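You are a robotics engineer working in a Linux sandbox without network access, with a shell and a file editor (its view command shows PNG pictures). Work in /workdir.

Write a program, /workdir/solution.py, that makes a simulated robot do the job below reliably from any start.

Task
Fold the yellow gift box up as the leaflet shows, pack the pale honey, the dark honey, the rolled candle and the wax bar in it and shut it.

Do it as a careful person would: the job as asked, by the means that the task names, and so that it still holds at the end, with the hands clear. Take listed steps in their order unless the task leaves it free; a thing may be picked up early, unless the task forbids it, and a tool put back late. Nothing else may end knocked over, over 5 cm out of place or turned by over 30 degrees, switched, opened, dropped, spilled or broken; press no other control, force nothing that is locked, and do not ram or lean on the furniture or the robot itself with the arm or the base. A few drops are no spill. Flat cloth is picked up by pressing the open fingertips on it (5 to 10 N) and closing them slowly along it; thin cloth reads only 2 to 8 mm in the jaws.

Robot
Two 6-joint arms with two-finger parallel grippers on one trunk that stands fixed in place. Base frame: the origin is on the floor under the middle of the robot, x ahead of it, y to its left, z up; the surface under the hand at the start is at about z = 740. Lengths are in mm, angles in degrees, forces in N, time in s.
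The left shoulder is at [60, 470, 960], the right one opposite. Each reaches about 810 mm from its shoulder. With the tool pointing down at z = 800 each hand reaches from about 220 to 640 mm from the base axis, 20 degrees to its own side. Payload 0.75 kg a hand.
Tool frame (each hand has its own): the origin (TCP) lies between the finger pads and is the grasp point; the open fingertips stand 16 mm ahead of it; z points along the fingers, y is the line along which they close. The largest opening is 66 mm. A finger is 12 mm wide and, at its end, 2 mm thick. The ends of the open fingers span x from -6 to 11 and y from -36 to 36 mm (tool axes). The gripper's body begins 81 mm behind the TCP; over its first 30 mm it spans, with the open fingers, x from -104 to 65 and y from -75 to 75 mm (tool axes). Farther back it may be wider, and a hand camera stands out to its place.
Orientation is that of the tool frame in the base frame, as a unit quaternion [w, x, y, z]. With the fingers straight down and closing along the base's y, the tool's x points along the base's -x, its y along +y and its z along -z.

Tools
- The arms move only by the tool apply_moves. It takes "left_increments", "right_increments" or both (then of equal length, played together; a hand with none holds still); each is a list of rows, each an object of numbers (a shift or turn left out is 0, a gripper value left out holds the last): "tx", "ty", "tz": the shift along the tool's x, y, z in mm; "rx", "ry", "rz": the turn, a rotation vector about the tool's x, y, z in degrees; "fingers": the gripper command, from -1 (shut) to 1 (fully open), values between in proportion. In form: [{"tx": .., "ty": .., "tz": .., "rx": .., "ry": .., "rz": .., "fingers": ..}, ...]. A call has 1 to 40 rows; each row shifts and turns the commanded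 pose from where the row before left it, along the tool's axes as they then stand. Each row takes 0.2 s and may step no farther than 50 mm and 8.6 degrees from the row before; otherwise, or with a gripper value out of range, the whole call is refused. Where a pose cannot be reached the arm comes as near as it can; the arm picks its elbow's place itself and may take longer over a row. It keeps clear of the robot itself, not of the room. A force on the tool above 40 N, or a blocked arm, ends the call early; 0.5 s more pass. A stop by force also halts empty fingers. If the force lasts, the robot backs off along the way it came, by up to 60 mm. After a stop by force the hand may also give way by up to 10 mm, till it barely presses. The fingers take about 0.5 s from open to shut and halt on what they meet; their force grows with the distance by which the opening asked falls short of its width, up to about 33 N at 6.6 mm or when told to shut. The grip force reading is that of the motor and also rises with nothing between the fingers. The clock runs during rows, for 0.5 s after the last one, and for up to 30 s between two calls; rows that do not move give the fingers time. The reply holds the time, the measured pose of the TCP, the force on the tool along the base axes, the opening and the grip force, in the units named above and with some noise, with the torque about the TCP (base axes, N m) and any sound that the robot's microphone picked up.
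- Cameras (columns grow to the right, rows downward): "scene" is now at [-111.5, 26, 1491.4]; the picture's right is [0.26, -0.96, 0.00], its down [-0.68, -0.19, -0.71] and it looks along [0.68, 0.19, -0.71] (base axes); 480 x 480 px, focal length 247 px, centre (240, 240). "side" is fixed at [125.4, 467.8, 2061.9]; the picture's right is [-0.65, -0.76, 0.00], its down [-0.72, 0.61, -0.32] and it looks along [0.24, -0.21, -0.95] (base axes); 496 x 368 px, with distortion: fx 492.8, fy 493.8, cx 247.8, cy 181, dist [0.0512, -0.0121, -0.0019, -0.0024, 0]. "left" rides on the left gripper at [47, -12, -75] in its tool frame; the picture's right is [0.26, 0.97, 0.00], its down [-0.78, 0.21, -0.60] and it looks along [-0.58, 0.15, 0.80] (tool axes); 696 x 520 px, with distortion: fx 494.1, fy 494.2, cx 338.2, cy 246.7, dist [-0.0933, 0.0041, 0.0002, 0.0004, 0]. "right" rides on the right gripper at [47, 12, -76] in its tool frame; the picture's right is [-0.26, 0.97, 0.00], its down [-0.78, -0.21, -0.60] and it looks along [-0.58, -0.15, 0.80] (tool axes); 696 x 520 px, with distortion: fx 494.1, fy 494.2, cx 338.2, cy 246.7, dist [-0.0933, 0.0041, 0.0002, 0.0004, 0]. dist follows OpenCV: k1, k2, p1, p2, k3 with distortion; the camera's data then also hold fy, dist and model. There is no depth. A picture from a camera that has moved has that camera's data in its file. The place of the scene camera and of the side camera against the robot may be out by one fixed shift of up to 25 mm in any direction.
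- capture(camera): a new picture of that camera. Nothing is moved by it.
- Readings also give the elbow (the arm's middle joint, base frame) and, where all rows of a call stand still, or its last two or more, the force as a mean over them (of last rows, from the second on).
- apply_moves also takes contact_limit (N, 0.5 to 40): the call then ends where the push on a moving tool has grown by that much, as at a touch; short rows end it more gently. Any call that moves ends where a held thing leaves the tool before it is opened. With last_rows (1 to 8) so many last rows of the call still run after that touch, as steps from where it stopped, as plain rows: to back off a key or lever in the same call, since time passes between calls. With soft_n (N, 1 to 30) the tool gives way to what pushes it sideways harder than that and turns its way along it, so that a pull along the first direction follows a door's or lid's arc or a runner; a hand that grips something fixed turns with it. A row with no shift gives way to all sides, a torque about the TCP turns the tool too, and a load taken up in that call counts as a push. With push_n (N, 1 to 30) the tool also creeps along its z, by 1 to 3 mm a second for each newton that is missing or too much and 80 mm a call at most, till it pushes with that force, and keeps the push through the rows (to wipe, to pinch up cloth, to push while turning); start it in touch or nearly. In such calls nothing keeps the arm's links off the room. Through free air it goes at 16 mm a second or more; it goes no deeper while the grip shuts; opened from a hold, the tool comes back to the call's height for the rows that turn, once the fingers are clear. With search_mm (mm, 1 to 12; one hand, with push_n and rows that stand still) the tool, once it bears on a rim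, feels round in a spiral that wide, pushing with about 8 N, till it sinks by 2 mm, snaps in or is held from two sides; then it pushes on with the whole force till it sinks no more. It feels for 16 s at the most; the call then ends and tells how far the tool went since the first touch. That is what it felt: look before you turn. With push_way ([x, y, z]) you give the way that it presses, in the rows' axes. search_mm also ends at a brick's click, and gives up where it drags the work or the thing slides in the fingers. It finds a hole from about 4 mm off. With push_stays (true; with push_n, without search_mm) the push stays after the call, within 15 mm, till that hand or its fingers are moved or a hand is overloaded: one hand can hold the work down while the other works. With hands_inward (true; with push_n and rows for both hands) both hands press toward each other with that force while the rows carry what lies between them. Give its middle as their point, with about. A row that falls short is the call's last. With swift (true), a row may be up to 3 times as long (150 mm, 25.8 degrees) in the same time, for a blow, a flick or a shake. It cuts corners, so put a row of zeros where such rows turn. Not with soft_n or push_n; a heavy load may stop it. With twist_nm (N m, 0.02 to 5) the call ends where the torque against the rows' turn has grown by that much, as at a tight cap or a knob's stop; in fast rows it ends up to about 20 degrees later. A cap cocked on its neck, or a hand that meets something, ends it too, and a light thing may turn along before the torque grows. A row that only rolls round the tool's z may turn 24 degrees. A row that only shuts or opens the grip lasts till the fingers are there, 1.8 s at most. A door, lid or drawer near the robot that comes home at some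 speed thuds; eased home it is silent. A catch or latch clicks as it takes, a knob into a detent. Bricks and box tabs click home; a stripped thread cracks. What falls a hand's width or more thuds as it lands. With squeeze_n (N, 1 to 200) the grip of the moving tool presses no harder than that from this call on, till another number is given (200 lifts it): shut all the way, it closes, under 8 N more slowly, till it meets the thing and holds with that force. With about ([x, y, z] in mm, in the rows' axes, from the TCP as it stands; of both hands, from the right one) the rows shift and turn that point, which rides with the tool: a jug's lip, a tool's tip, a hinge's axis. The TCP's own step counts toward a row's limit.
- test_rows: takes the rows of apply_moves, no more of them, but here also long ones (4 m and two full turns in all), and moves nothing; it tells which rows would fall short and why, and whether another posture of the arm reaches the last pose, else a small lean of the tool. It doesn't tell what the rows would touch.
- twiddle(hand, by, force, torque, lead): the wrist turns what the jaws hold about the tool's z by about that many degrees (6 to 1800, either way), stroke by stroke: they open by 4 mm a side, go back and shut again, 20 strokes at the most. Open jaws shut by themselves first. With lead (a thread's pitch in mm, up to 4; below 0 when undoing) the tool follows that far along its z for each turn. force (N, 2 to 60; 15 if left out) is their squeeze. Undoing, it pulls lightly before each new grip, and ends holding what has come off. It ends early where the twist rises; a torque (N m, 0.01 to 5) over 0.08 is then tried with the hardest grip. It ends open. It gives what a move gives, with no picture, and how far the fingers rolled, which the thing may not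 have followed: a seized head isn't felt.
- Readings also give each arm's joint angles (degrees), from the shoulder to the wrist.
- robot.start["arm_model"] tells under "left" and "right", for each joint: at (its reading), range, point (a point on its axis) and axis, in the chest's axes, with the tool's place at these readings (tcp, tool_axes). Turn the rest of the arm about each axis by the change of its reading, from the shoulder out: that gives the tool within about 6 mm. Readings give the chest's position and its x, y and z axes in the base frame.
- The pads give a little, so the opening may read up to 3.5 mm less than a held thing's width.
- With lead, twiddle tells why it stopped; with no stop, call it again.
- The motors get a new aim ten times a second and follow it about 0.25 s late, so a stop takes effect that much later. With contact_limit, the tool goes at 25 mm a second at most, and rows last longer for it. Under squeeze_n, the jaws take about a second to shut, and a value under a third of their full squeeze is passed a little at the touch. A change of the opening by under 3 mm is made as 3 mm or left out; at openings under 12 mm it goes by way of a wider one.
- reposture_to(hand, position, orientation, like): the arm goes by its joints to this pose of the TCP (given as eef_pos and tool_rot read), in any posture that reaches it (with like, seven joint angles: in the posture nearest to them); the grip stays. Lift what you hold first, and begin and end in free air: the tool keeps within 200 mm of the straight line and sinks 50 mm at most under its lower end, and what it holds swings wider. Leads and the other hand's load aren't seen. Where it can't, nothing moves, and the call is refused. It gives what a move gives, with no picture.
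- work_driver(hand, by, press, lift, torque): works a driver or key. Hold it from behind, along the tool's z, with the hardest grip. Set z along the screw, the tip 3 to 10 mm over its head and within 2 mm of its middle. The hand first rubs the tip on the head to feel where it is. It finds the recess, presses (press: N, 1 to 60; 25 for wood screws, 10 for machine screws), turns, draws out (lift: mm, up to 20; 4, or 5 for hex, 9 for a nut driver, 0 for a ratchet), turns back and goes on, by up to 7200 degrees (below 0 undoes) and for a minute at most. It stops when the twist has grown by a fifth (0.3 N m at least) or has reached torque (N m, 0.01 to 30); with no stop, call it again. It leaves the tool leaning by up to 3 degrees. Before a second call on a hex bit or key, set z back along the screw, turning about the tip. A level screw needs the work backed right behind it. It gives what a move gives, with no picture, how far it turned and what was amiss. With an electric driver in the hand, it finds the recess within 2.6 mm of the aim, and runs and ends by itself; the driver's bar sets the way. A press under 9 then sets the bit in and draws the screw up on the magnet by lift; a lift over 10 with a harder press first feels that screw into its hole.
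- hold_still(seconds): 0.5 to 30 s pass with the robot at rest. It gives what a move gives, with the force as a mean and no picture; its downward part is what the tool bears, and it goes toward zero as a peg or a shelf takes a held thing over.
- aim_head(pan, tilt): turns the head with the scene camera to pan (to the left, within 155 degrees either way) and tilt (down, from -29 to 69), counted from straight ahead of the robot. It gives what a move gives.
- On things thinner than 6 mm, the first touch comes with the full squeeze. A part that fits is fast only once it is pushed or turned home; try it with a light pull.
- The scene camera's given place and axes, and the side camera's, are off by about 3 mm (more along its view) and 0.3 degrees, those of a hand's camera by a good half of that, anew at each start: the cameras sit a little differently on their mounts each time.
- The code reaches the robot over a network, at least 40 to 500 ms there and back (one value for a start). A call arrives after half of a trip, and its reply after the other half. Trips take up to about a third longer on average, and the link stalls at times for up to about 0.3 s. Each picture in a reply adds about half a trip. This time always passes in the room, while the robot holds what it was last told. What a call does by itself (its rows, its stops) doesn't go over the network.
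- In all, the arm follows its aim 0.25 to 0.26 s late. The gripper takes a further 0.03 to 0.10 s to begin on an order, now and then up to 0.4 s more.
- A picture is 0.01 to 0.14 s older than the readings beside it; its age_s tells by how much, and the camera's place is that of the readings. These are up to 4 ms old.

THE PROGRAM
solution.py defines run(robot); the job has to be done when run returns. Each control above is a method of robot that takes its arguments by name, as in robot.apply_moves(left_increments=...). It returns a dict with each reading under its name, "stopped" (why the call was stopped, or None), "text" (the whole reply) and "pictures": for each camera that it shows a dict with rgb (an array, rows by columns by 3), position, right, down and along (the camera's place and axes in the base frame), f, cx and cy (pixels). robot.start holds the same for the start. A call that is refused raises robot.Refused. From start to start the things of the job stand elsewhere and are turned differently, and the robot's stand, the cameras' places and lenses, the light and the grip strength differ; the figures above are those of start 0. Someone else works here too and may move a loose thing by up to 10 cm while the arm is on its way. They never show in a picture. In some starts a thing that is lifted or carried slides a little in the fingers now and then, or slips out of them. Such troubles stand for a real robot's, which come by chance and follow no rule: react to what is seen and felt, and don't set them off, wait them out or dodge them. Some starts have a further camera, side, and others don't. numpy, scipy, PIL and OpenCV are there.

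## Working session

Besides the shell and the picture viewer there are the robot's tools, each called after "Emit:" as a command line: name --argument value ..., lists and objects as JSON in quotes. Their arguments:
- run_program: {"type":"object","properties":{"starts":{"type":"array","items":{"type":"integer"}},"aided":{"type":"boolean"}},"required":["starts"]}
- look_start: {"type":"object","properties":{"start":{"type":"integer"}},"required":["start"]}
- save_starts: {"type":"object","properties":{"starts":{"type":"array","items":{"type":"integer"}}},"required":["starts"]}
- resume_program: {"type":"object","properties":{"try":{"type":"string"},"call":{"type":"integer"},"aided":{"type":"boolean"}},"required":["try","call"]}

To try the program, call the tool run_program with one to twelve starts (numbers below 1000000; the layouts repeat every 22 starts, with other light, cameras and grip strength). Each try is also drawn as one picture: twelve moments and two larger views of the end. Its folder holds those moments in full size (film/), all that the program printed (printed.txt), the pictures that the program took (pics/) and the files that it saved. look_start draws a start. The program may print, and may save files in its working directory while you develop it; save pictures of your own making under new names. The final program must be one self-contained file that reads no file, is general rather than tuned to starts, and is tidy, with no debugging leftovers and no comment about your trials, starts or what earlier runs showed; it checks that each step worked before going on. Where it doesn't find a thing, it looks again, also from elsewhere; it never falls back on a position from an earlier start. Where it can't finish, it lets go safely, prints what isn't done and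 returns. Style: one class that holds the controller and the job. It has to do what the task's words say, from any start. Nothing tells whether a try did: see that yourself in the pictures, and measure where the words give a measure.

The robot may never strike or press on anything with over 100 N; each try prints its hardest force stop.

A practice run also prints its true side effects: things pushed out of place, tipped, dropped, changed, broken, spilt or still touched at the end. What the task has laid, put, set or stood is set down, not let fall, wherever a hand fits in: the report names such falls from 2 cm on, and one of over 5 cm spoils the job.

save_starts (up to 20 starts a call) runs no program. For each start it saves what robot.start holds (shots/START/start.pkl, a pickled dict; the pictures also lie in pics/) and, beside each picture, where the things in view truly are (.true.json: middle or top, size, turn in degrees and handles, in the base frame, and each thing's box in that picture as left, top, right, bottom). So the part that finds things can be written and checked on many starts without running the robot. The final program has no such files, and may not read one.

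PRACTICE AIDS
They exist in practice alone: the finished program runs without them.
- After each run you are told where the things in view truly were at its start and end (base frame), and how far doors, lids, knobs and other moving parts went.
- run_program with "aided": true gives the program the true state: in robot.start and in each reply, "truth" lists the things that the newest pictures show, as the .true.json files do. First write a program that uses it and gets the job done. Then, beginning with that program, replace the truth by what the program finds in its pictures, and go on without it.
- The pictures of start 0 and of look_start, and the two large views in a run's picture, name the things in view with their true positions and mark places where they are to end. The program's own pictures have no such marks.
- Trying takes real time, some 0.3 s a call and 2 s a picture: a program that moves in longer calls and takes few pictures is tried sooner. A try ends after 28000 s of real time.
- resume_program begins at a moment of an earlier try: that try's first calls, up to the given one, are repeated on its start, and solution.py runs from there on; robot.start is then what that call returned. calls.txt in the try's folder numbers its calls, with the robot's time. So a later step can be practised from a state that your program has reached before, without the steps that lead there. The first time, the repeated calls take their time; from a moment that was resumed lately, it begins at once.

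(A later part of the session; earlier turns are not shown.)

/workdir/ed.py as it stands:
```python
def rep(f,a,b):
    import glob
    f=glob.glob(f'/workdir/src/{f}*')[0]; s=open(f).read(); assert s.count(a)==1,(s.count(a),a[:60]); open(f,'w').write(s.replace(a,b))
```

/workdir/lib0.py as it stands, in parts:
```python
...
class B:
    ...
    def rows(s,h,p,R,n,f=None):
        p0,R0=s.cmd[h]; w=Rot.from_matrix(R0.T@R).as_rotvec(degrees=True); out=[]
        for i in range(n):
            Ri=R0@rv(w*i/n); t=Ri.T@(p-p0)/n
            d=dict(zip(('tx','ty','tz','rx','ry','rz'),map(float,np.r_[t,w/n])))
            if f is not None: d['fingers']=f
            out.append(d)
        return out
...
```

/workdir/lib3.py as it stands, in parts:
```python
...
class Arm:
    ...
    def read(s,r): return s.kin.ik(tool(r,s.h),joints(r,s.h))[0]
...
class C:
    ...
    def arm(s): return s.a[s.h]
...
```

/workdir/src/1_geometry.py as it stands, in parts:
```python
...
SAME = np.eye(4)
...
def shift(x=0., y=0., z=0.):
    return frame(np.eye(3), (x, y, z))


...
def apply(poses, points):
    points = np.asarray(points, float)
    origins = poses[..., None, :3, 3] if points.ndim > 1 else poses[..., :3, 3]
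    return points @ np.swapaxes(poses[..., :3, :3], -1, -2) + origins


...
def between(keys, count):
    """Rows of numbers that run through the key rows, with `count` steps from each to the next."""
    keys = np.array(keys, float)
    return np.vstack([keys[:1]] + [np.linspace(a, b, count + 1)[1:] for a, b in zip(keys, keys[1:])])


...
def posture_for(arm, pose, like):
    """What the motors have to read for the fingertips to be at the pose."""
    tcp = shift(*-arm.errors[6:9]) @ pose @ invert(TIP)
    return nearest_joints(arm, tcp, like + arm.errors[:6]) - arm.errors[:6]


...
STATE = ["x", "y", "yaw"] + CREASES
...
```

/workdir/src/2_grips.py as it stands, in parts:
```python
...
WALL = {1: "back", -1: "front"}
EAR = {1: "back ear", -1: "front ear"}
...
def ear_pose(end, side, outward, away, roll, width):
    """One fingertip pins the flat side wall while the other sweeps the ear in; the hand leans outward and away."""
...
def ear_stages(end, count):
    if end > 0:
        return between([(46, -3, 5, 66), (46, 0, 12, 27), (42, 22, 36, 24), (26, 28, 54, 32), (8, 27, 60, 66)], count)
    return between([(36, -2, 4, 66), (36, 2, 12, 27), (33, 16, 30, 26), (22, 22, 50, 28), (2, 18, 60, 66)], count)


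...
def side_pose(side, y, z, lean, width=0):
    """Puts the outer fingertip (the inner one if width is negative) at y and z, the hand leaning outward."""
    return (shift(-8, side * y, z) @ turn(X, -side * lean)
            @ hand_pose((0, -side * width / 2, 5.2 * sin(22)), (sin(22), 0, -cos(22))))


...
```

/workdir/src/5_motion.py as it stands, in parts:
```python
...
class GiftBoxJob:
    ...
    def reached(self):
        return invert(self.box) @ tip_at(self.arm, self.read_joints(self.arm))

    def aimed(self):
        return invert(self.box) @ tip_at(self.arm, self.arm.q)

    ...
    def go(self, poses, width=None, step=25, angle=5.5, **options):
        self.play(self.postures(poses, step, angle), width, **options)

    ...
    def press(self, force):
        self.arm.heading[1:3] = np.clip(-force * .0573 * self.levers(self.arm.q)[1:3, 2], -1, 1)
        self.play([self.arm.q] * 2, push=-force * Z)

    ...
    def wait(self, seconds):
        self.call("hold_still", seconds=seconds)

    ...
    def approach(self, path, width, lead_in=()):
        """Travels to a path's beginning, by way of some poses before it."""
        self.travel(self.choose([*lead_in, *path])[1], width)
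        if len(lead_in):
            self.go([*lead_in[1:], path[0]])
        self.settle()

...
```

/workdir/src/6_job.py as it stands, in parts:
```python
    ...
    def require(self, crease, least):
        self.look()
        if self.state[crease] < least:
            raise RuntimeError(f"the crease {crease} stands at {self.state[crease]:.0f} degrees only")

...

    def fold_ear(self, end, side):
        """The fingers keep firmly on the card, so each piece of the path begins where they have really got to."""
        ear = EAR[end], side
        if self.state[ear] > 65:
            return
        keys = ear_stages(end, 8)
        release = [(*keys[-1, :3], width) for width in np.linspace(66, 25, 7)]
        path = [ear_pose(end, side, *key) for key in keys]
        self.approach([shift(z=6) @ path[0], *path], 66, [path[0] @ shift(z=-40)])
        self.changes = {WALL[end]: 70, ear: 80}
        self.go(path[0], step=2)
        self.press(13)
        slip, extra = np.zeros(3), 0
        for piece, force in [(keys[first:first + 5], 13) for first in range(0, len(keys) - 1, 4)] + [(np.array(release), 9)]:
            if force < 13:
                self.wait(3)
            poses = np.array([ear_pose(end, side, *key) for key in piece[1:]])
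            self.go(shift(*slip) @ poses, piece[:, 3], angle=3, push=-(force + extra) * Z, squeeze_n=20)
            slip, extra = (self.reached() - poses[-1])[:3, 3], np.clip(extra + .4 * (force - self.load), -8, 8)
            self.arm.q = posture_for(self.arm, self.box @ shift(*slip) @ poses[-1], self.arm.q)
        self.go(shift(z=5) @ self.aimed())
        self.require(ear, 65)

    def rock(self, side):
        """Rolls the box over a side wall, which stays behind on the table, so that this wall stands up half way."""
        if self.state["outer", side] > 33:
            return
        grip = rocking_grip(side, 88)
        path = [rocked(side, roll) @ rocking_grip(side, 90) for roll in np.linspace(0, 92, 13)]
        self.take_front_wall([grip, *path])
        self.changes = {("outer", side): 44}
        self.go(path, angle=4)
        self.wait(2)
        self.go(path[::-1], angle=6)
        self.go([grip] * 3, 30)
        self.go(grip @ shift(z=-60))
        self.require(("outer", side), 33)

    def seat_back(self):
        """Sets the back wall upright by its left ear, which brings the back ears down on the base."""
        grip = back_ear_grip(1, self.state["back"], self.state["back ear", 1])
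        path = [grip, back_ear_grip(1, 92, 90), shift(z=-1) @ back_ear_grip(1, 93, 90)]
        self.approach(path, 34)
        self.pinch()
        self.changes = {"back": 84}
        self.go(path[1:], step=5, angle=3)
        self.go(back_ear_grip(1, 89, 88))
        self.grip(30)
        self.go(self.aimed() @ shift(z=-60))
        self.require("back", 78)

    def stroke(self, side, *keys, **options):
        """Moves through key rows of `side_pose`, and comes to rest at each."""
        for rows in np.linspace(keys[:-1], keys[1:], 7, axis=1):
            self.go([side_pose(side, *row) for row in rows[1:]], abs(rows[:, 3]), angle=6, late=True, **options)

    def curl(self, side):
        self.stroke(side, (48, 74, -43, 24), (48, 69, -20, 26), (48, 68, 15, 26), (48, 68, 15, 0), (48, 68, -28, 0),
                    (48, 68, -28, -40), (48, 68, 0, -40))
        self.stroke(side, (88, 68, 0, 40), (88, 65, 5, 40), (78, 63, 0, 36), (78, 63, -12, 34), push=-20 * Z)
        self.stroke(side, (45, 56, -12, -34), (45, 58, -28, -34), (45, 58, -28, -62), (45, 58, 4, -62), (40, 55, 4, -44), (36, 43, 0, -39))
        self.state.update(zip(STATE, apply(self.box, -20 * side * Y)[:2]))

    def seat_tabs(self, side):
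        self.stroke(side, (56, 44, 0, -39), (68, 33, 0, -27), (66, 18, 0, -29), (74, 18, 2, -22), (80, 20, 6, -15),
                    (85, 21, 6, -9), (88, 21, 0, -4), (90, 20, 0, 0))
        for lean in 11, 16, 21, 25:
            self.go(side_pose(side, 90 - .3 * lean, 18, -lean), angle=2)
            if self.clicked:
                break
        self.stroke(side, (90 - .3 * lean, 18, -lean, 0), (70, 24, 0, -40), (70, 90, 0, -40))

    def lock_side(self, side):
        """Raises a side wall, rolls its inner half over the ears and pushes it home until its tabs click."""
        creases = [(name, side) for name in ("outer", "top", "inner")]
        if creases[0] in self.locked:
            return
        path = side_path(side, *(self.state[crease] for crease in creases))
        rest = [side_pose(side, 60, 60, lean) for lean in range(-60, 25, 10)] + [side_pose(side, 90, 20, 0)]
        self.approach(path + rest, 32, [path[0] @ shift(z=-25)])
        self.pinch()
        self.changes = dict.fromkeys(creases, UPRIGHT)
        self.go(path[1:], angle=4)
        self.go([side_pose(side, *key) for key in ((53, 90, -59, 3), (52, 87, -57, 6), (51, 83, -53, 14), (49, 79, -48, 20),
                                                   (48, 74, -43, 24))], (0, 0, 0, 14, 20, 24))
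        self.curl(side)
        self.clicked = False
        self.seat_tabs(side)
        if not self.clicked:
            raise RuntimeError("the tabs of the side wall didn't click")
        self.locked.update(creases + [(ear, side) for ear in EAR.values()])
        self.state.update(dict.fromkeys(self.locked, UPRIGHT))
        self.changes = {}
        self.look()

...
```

```bash
cd /workdir && python3 - <<'EOF'
from ed import rep
s=open('src/6_job.py').read()
a=s.index('    def fold_ear('); b=s.index('    def rock(')
s=s[:a]+'''    def sweep_ear(self, end, side, keys, offset):
        """Pushes an ear in through rows of `ear_pose` and lets it come back.

        The pinning finger must not slide, so each piece of the path begins where the hand has really got to.
        """
        release = np.array([(*keys[-1, :3], width) for width in np.linspace(66, 8, 9)])
        self.go(shift(*offset) @ [shift(z=4), SAME] @ ear_pose(end, side, *keys[0]), step=3)
        self.press(13)
        extra = 0
        for piece, force in [(keys[first:first + 5], 13) for first in range(0, len(keys) - 1, 4)] + [(release, 9)]:
            if piece is release:
                self.wait(3)
            poses = np.array([ear_pose(end, side, *key) for key in piece[1:]])
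            self.go(shift(*offset) @ poses, piece[:, 3], angle=3, push=-(force + extra) * Z, squeeze_n=20)
            offset, extra = (self.reached() - poses[-1])[:3, 3], np.clip(extra + .4 * (force - self.load), -8, 8)
            self.arm.q = posture_for(self.arm, self.box @ shift(*offset) @ poses[-1], self.arm.q)
        self.go(shift(z=5) @ self.aimed())

    def fold_ear(self, end, side):
        """The back wall gives way more, so its ears get a second push from nearer by."""
        ear = EAR[end], side
        if self.state[ear] > 65:
            return
        keys = ear_stages(end, 8)
        path = [ear_pose(end, side, *key) for key in keys]
        self.approach([shift(z=6) @ path[0], *path], 66, [path[0] @ shift(z=-40)])
        self.changes = {WALL[end]: 70, ear: 86}
        self.sweep_ear(end, side, keys, np.zeros(3))
        if end > 0:
            self.sweep_ear(end, side, between([(*keys[-1, :3], 8), keys[-1]], 8), np.array([1.5, -18 * side, 0]))
        self.require(ear, 65)

'''+s[b:]
a=s.index('    def curl('); b=s.index('    def lock_side(')
s=s[:a]+'''    def curl(self, side):
        """The fingers walk over the inner wall, holding it down in turn, until they straddle it and can bend it in."""
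        self.stroke(side, (48, 74, -43, 24), (48, 69, -20, 26), (48, 68, 15, 26), (48, 68, 15, 0), (48, 68, -28, 0),
                    (48, 68, -28, -64), (48, 67, 12, -64), (44, 65, 10, -45), (38, 54, 4, -43), (36, 44, 0, -39))
        self.state.update(zip(STATE, apply(self.box, -20 * side * Y)[:2]))

    def seat_tabs(self, side):
        """Pinches the inner wall to the outer one and draws it down by leaning the hand inward."""
        self.stroke(side, (56, 44, 0, -39), (68, 33, 0, -27), (66, 18, 0, -29), (74, 18, 2, -22), (80, 20, 6, -15),
                    (85, 21, 6, -9), (88, 21, 0, -4), (90, 20, 0, 0))
        for lean in 11, 16, 21, 25:
            self.go(side_pose(side, 90 - .3 * lean, 18, -lean), angle=2)
            if self.clicked:
                break
        way_out = [(70, 90, 0, -40)] if self.clicked else [(45, 50, 0, -62), (45, 62, -28, -62), (70, 110, -28, -62)]
        self.stroke(side, (90 - .3 * lean, 18, -lean, 0), (70, 24, 0, -40), *way_out)

'''+s[b:]
open('src/6_job.py','w').write(s)
rep(6,"def stroke(self, side, *keys, **options):","def stroke(self, side, *keys):")
rep(6,"abs(rows[:, 3]), angle=6, late=True, **options)","abs(rows[:, 3]), angle=6, late=True)")
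rep(6,'self.changes = {"back": 84}','self.changes = {"back": 84, ("outer", 1): 37}')
EOF
./mk < dryjob.txt; python3 dry.py "[0]"; ./mk < full.txt
```

```text
0 ok 488 1144 DRY 355,290,4 m30| 395,290,-16 420,325,-22 m29| 440,325,-12 m30| 430,335,-20 m27| 420,270,10 m30| Rp Rr Rw 390,275,-40 m17| (-9, 28, [175, -1, 823]) 
; 
```

Emit:
run_program --starts '[2,5,7]' --aided true

```text
start 2: the program ran to its end; ended at 691 s after 304 calls; force stops 1, the hardest at 46 N; side effects: gift left roll is still touched; gift left inner is still touched; picture: runs/105_start2/film.png
truly, at the start (base frame, mm): yellow gift box middle [405.0, 415.0, 741.0], turned -115.0 degrees; pale honey middle [422.0, -77.0, 767.0], turned 123.0 degrees; yellow gift box inside top [409.0, 413.0, 743.0], turned -115.0 degrees; dark honey middle [379.0, -9.0, 767.0], turned 123.0 degrees; rolled candle middle [506.0, -23.0, 765.0], turned 123.0 degrees; wax bar middle [463.0, 44.0, 758.0], turned -147.0 degrees; yellow gift box front wall middle [326.0, 452.0, 741.0], turned to 0.0 degrees (shut 90.0, open 0.0); yellow gift box back wall middle [485.0, 378.0, 741.0], turned to -0.0 degrees (shut 90.0, open 0.0); yellow gift box right outer wall middle [352.0, 302.0, 741.0], turned to -0.0 degrees (shut 90.0, open 0.0); yellow gift box right front ear middle [278.0, 347.0, 741.0], turned to -0.0 degrees (shut 90.0, open 0.0); yellow gift box right back ear middle [435.0, 274.0, 741.0], turned to 0.0 degrees (shut 90.0, open 0.0); yellow gift box right wall top middle [338.0, 270.0, 741.0], turned to 0.0 degrees (shut 90.0, open 0.0); yellow gift box left outer wall middle [458.0, 528.0, 741.0], turned to -0.0 degrees (shut 90.0, open 0.0); yellow gift box left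 front ear middle [375.0, 556.0, 741.0], turned to -0.0 degrees (shut 90.0, open 0.0); yellow gift box left back ear middle [532.0, 483.0, 741.0], turned to 0.0 degrees (shut 90.0, open 0.0); yellow gift box right inner wall middle [323.0, 239.0, 741.0], turned to 0.0 degrees (shut 90.0, open 0.0)
truly, at the end (base frame, mm): yellow gift box middle [449.0, 352.0, 741.0], turned -95.0 degrees; pale honey middle [422.0, -77.0, 767.0], turned 123.0 degrees; yellow gift box inside top [453.0, 351.0, 743.0], turned -95.0 degrees; dark honey middle [379.0, -9.0, 767.0], turned 123.0 degrees; rolled candle middle [506.0, -23.0, 765.0], turned 123.0 degrees; wax bar middle [463.0, 44.0, 758.0], turned -147.0 degrees; yellow gift box left inner wall middle [457.0, 440.0, 806.0], turned to 70.9 degrees (shut 90.0, open 0.0); yellow gift box left wall top middle [460.0, 471.0, 801.0], turned to 43.2 degrees (shut 90.0, open 0.0); yellow gift box left outer wall middle [459.0, 459.0, 770.0], turned to 63.5 degrees (shut 90.0, open 0.0); yellow gift box left front ear middle [416.0, 434.0, 776.0], turned to 115.6 degrees (shut 90.0, open 0.0); yellow gift box left back ear middle [496.0, 428.0, 776.0], turned to 111.3 degrees (shut 90.0, open 0.0); yellow gift box left lid wing middle [539.0, 449.0, 857.0], turned to 0.4 degrees (shut 90.0, open 0.0); yellow gift box front wall middle [386.0, 357.0, 772.0], turned to 77.7 degrees (shut 90.0, open 0.0); yellow gift box back wall middle [512.0, 346.0, 773.0], turned to 78.7 degrees (shut 90.0, open 0.0); yellow gift box lid middle [529.0, 344.0, 857.0], turned to -0.4 degrees (shut 90.0, open 0.0); yellow gift box tuck flap middle [546.0, 343.0, 938.0], turned to -0.0 degrees (shut 90.0, open 0.0)
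truly, parts that move: yellow gift box front wall turns from 90 (shut) to 0 (open) degrees: 0 at the start, 0 to 144.4 on the way, 77.7 at the end; yellow gift box back wall turns from 90 (shut) to 0 (open) degrees: -0 at the start, -0 to 144.3 on the way, 78.7 at the end; yellow gift box right outer wall turns from 90 (shut) to 0 (open) degrees: -0 at the start, -0 to 83.6 on the way, 41.5 at the end; yellow gift box right front ear turns from 90 (shut) to 0 (open) degrees: -0 at the start, -5.8 to 152.4 on the way, 86 at the end; yellow gift box right back ear turns from 90 (shut) to 0 (open) degrees: 0 at the start, -5.4 to 150 on the way, 86.7 at the end; yellow gift box right wall top turns from 90 (shut) to 0 (open) degrees: 0 at the start, 0 to 1.2 on the way, 1 at the end; yellow gift box left outer wall turns from 90 (shut) to 0 (open) degrees: -0 at the start, -0 to 90.6 on the way, 63.5 at the end; yellow gift box left front ear turns from 90 (shut) to 0 (open) degrees: -0 at the start, -18.2 to 147.3 on the way, 115.6 at the end

start 5: the program ran to its end; ended at 821 s after 390 calls; force stops 0; side effects: gift rape is still touched; picture: runs/105_start5/film.png
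truly, at the start (base frame, mm): yellow gift box middle [292.0, 275.0, 741.0], turned -77.0 degrees; pale honey middle [395.0, -36.0, 767.0], turned -20.0 degrees; yellow gift box inside top [296.0, 276.0, 743.0], turned -77.0 degrees; dark honey middle [470.0, -64.0, 767.0], turned -20.0 degrees; rolled candle middle [360.0, -130.0, 765.0], turned -20.0 degrees; wax bar middle [435.0, -158.0, 758.0], turned 70.0 degrees; yellow gift box lid middle [462.0, 314.0, 741.0], turned to -0.0 degrees (shut 90.0, open 0.0); yellow gift box back wall middle [378.0, 295.0, 741.0], turned to -0.0 degrees (shut 90.0, open 0.0); yellow gift box left lid wing middle [439.0, 417.0, 741.0], turned to 0.0 degrees (shut 90.0, open 0.0); yellow gift box left back ear middle [351.0, 407.0, 741.0], turned to 0.0 degrees (shut 90.0, open 0.0); yellow gift box tuck flap middle [543.0, 333.0, 741.0], turned to -0.0 degrees (shut 90.0, open 0.0); yellow gift box right lid wing middle [487.0, 212.0, 741.0], turned to 0.0 degrees (shut 90.0, open 0.0); yellow gift box right back ear middle [403.0, 183.0, 741.0], turned to 0.0 degrees (shut 90.0, open 0.0); yellow gift box left outer wall middle [264.0, 397.0, 741.0], turned to -0.0 degrees (shut 90.0, open 0.0); yellow gift box left wall top middle [256.0, 431.0, 741.0], turned to 0.0 degrees (shut 90.0, open 0.0); yellow gift box right outer wall middle [321.0, 153.0, 741.0], turned to -0.0 degrees (shut 90.0, open 0.0)
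truly, at the end (base frame, mm): yellow gift box middle [449.0, 288.0, 741.0], turned -80.0 degrees; pale honey middle [393.0, -38.0, 851.0], turned -20.0 degrees; yellow gift box inside top [453.0, 288.0, 743.0], turned -80.0 degrees; dark honey middle [470.0, -64.0, 767.0], turned -20.0 degrees; rolled candle middle [360.0, -130.0, 765.0], turned -20.0 degrees; wax bar middle [435.0, -158.0, 758.0], turned 70.0 degrees; honey gift fittings board middle [415.0, -97.0, 744.0], turned -20.0 degrees; yellow gift box right front ear middle [433.0, 193.0, 772.0], turned to 89.5 degrees (shut 90.0, open 0.0); yellow gift box right wall top middle [464.0, 199.0, 805.0], turned to 86.7 degrees (shut 90.0, open 0.0); yellow gift box right outer wall middle [465.0, 195.0, 773.0], turned to 89.6 degrees (shut 90.0, open 0.0); yellow gift box right lid wing middle [524.0, 194.0, 860.0], turned to 0.2 degrees (shut 90.0, open 0.0); yellow gift box right inner wall middle [464.0, 202.0, 774.0], turned to 92.6 degrees (shut 90.0, open 0.0); yellow gift box right back ear middle [496.0, 204.0, 772.0], turned to 89.5 degrees (shut 90.0, open 0.0); yellow gift box front wall middle [393.0, 278.0, 773.0], turned to 89.3 degrees (shut 90.0, open 0.0); yellow gift box lid middle [506.0, 298.0, 859.0], turned to -0.3 degrees (shut 90.0, open 0.0); yellow gift box tuck flap middle [507.0, 298.0, 942.0], turned to -0.0 degrees (shut 90.0, open 0.0)
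truly, parts that move: yellow gift box lid turns from 90 (shut) to 0 (open) degrees: -0 at the start, -0.6 to 0.2 on the way, -0.3 at the end; yellow gift box back wall turns from 90 (shut) to 0 (open) degrees: -0 at the start, -0 to 145.2 on the way, 89.4 at the end; yellow gift box left lid wing turns from 90 (shut) to 0 (open) degrees: 0 at the start, 0 to 0.2 on the way, 0.2 at the end; yellow gift box left back ear turns from 90 (shut) to 0 (open) degrees: 0 at the start, -20.5 to 130.7 on the way, 89.5 at the end; yellow gift box tuck flap turns from 90 (shut) to 0 (open) degrees: -0 at the start, -0 to -0 on the way, -0 at the end; yellow gift box right lid wing turns from 90 (shut) to 0 (open) degrees: 0 at the start, 0 to 0.2 on the way, 0.2 at the end; yellow gift box right back ear turns from 90 (shut) to 0 (open) degrees: 0 at the start, -7.2 to 130.9 on the way, 89.5 at the end; yellow gift box left outer wall turns from 90 (shut) to 0 (open) degrees: -0 at the start, -0 to 90.7 on the way, 89.7 at the end

start 7: the program ran to its end; ended at 584 s after 279 calls; force stops 0; side effects: none; picture: runs/105_start7/film.png
truly, at the start (base frame, mm): yellow gift box middle [424.0, 284.0, 741.0], turned -112.0 degrees; pale honey middle [380.0, -136.0, 767.0], turned 44.0 degrees; yellow gift box inside top [428.0, 283.0, 743.0], turned -112.0 degrees; dark honey middle [437.0, -80.0, 767.0], turned 44.0 degrees; rolled candle middle [449.0, -208.0, 765.0], turned 44.0 degrees; wax bar middle [507.0, -152.0, 758.0], turned 134.0 degrees; yellow gift box right wall top middle [365.0, 136.0, 741.0], turned to 0.0 degrees (shut 90.0, open 0.0); yellow gift box right inner wall middle [352.0, 104.0, 741.0], turned to 0.0 degrees (shut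 90.0, open 0.0); yellow gift box right outer wall middle [378.0, 168.0, 741.0], turned to -0.0 degrees (shut 90.0, open 0.0); yellow gift box right front ear middle [301.0, 209.0, 741.0], turned to -0.0 degrees (shut 90.0, open 0.0); honey gift fittings board middle [443.0, -144.0, 744.0], turned 44.0 degrees; yellow gift box right back ear middle [462.0, 145.0, 741.0], turned to 0.0 degrees (shut 90.0, open 0.0); yellow gift box front wall middle [343.0, 317.0, 741.0], turned to 0.0 degrees (shut 90.0, open 0.0); yellow gift box back wall middle [506.0, 251.0, 741.0], turned to -0.0 degrees (shut 90.0, open 0.0); yellow gift box right lid wing middle [547.0, 121.0, 741.0], turned to 0.0 degrees (shut 90.0, open 0.0); yellow gift box lid middle [586.0, 219.0, 741.0], turned to -0.0 degrees (shut 90.0, open 0.0)
truly, at the end (base frame, mm): yellow gift box middle [455.0, 324.0, 741.0], turned -98.0 degrees; pale honey middle [380.0, -136.0, 767.0], turned 44.0 degrees; yellow gift box inside top [459.0, 324.0, 743.0], turned -98.0 degrees; dark honey middle [437.0, -80.0, 767.0], turned 44.0 degrees; rolled candle middle [449.0, -208.0, 765.0], turned 44.0 degrees; wax bar middle [507.0, -152.0, 758.0], turned 134.0 degrees; yellow gift box tuck flap middle [574.0, 308.0, 932.0], turned to -0.0 degrees (shut 90.0, open 0.0); yellow gift box front wall middle [396.0, 332.0, 772.0], turned to 83.2 degrees (shut 90.0, open 0.0); yellow gift box left front ear middle [433.0, 420.0, 774.0], turned to 84.6 degrees (shut 90.0, open 0.0); yellow gift box left lid wing middle [562.0, 416.0, 854.0], turned to 0.2 degrees (shut 90.0, open 0.0); yellow gift box lid middle [548.0, 312.0, 853.0], turned to -0.6 degrees (shut 90.0, open 0.0); yellow gift box left inner wall middle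 [479.0, 501.0, 795.0], turned to 1.1 degrees (shut 90.0, open 0.0); yellow gift box left wall top middle [475.0, 473.0, 776.0], turned to 1.0 degrees (shut 90.0, open 0.0); yellow gift box left back ear middle [511.0, 414.0, 778.0], turned to 74.6 degrees (shut 90.0, open 0.0); yellow gift box left outer wall middle [471.0, 444.0, 758.0], turned to 31.2 degrees (shut 90.0, open 0.0); yellow gift box right front ear middle [408.0, 237.0, 774.0], turned to 84.0 degrees (shut 90.0, open 0.0)
truly, parts that move: yellow gift box right wall top turns from 90 (shut) to 0 (open) degrees: 0 at the start, 0 to 1.2 on the way, 1.1 at the end; yellow gift box right inner wall turns from 90 (shut) to 0 (open) degrees: 0 at the start, 0 to 1.2 on the way, 1.2 at the end; yellow gift box right outer wall turns from 90 (shut) to 0 (open) degrees: -0 at the start, -0 to 77.3 on the way, 37.7 at the end; yellow gift box right front ear turns from 90 (shut) to 0 (open) degrees: -0 at the start, -1.2 to 148.5 on the way, 84 at the end; yellow gift box right back ear turns from 90 (shut) to 0 (open) degrees: 0 at the start, -4.3 to 130.6 on the way, 75.9 at the end; yellow gift box front wall turns from 90 (shut) to 0 (open) degrees: 0 at the start, -0.4 to 142.8 on the way, 83.2 at the end; yellow gift box back wall turns from 90 (shut) to 0 (open) degrees: -0 at the start, -0 to 143.4 on the way, 71.9 at the end; yellow gift box right lid wing turns from 90 (shut) to 0 (open) degrees: 0 at the start, 0 to 0.3 on the way, 0.2 at the end
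```

```bash
cd /workdir; ./keep 105; ./sm 105 "FAIL|HALT|STOP|click" 130
```

```text
== 105_start2: #245 step14 lock_side[1] t=547
FAIL lock_side (1,) the tabs of the side wall didn't click
304 STOP stopped in row 3 (left hand): the force on the tool passed its limit at 46 N (the readings are from [ 1 55 68] e [0. 0. 0
FAIL lock_side (1,) stopped in row 3 (left hand): the force on the tool passed its limit at 46 N (the readings
HALT stopped in row 3 (left hand): the force on the tool passed its limit at 46 N (the readings are from after the stop); the comm
== 105_start5: #357 step20 pack['pale honey'] t=755
295 heard: click, click
324 heard: click, click
367 STOP reposture_to was refused: it found no way there; nothing moved [-107 -311 114] e [ 1.5 -0.7 -3.1] F [ 1 0 -5] w 37.5 box[
FAIL pack ('pale honey',) reposture_to was refused: it found no way there; nothing moved
388 STOP reposture_to was refused: it found no way there; nothing moved [-110 -314 114] e [ 0.6 -0. -1.7] F [ 0 0 -5] w 38.1 box[6
FAIL pack ('pale honey',) reposture_to was refused: it found no way there; nothing moved
HALT reposture_to was refused: it found no way there; nothing moved
== 105_start7: #252 step13 seat_back[] t=524
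FAIL seat_back () the crease back stands at 70 degrees only
FAIL seat_back () the crease back stands at 69 degrees only
HALT the crease back stands at 69 degrees only
```

```bash
cd /workdir && ls && wc src/* && cat full.txt && cat mk sm lg keep
```

```text
data
dry.py
dryjob.txt
ed.py
full.txt
job.txt
keep
lay.py
ld.py
lg
lib0.py
lib1.py
lib2.py
lib3.py
man.py
man_old.py
mk
mk.sh
ov.py
p2.sh
pics
plot.py
poses.pkl
pr.sh
res.txt
runs
seg.py
shots
show.py
sm
solution.py
src
start0
t1.py
t10.py
t11.py
t12.py
t13.py
t14.py
t15.py
t16.py
t17.py
t18.py
t2.py
t3.py
t4.py
t5.py
t6.py
t7.py
t8.py
t9.py
tb.py
u1.py
u2.py
u3.py
u4.py
u5.py
u6.py
u7.py
u8.py
v
  298  1690 12316 src/1_geometry.py
  191  1402  9992 src/2_grips.py
  255  1816 13963 src/3_vision.py
  152  1109  8544 src/4_room.py
  344  1940 17338 src/5_motion.py
  456  2440 22616 src/6_job.py
   69   314  4928 src/dev.py
   14    81  1123 src/truth.py
 1779 10792 90820 total
ATTEMPTS=2
def job(robot): Dev(robot).work()
cd /workdir; cat src/[0-9]*.py src/truth.py src/dev.py - > solution.py; python3 -m pyflakes solution.py 2>/dev/null | grep -i undefined; python3 -c "import runpy; runpy.run_path('solution.py')"
#!/bin/bash
# summary of runs: ./sm NNN [pattern]
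for d in /workdir/runs/$1_*; do echo "== $(basename $d): $(grep '^#' $d/out.txt | tail -1)"; grep -E "${2:-FAIL|HALT}" $d/out.txt | sed 's/  */ /g' | cut -c1-${3:-150}; done
#!/bin/bash
# ./lg NNN start from to
awk -v a=$3 -v b=$4 '{if($1 ~ /^[0-9]+$/) n=$1; if(n>=a&&n<=b) print}' /workdir/data/$1_start$2/out.txt | grep -vE "^[0-9]+ (${5:-travel|reposture})" | sed 's/  */ /g; s/\[ /[/g; s/stopped in //; s/; the commanded pose is now the [a-z]*//' | cut -c1-150
for d in /workdir/runs/$1_*; do t=/workdir/data/$(basename $d); mkdir -p $t; cp -n $d/*.pkl $d/out.txt $t/; done
```

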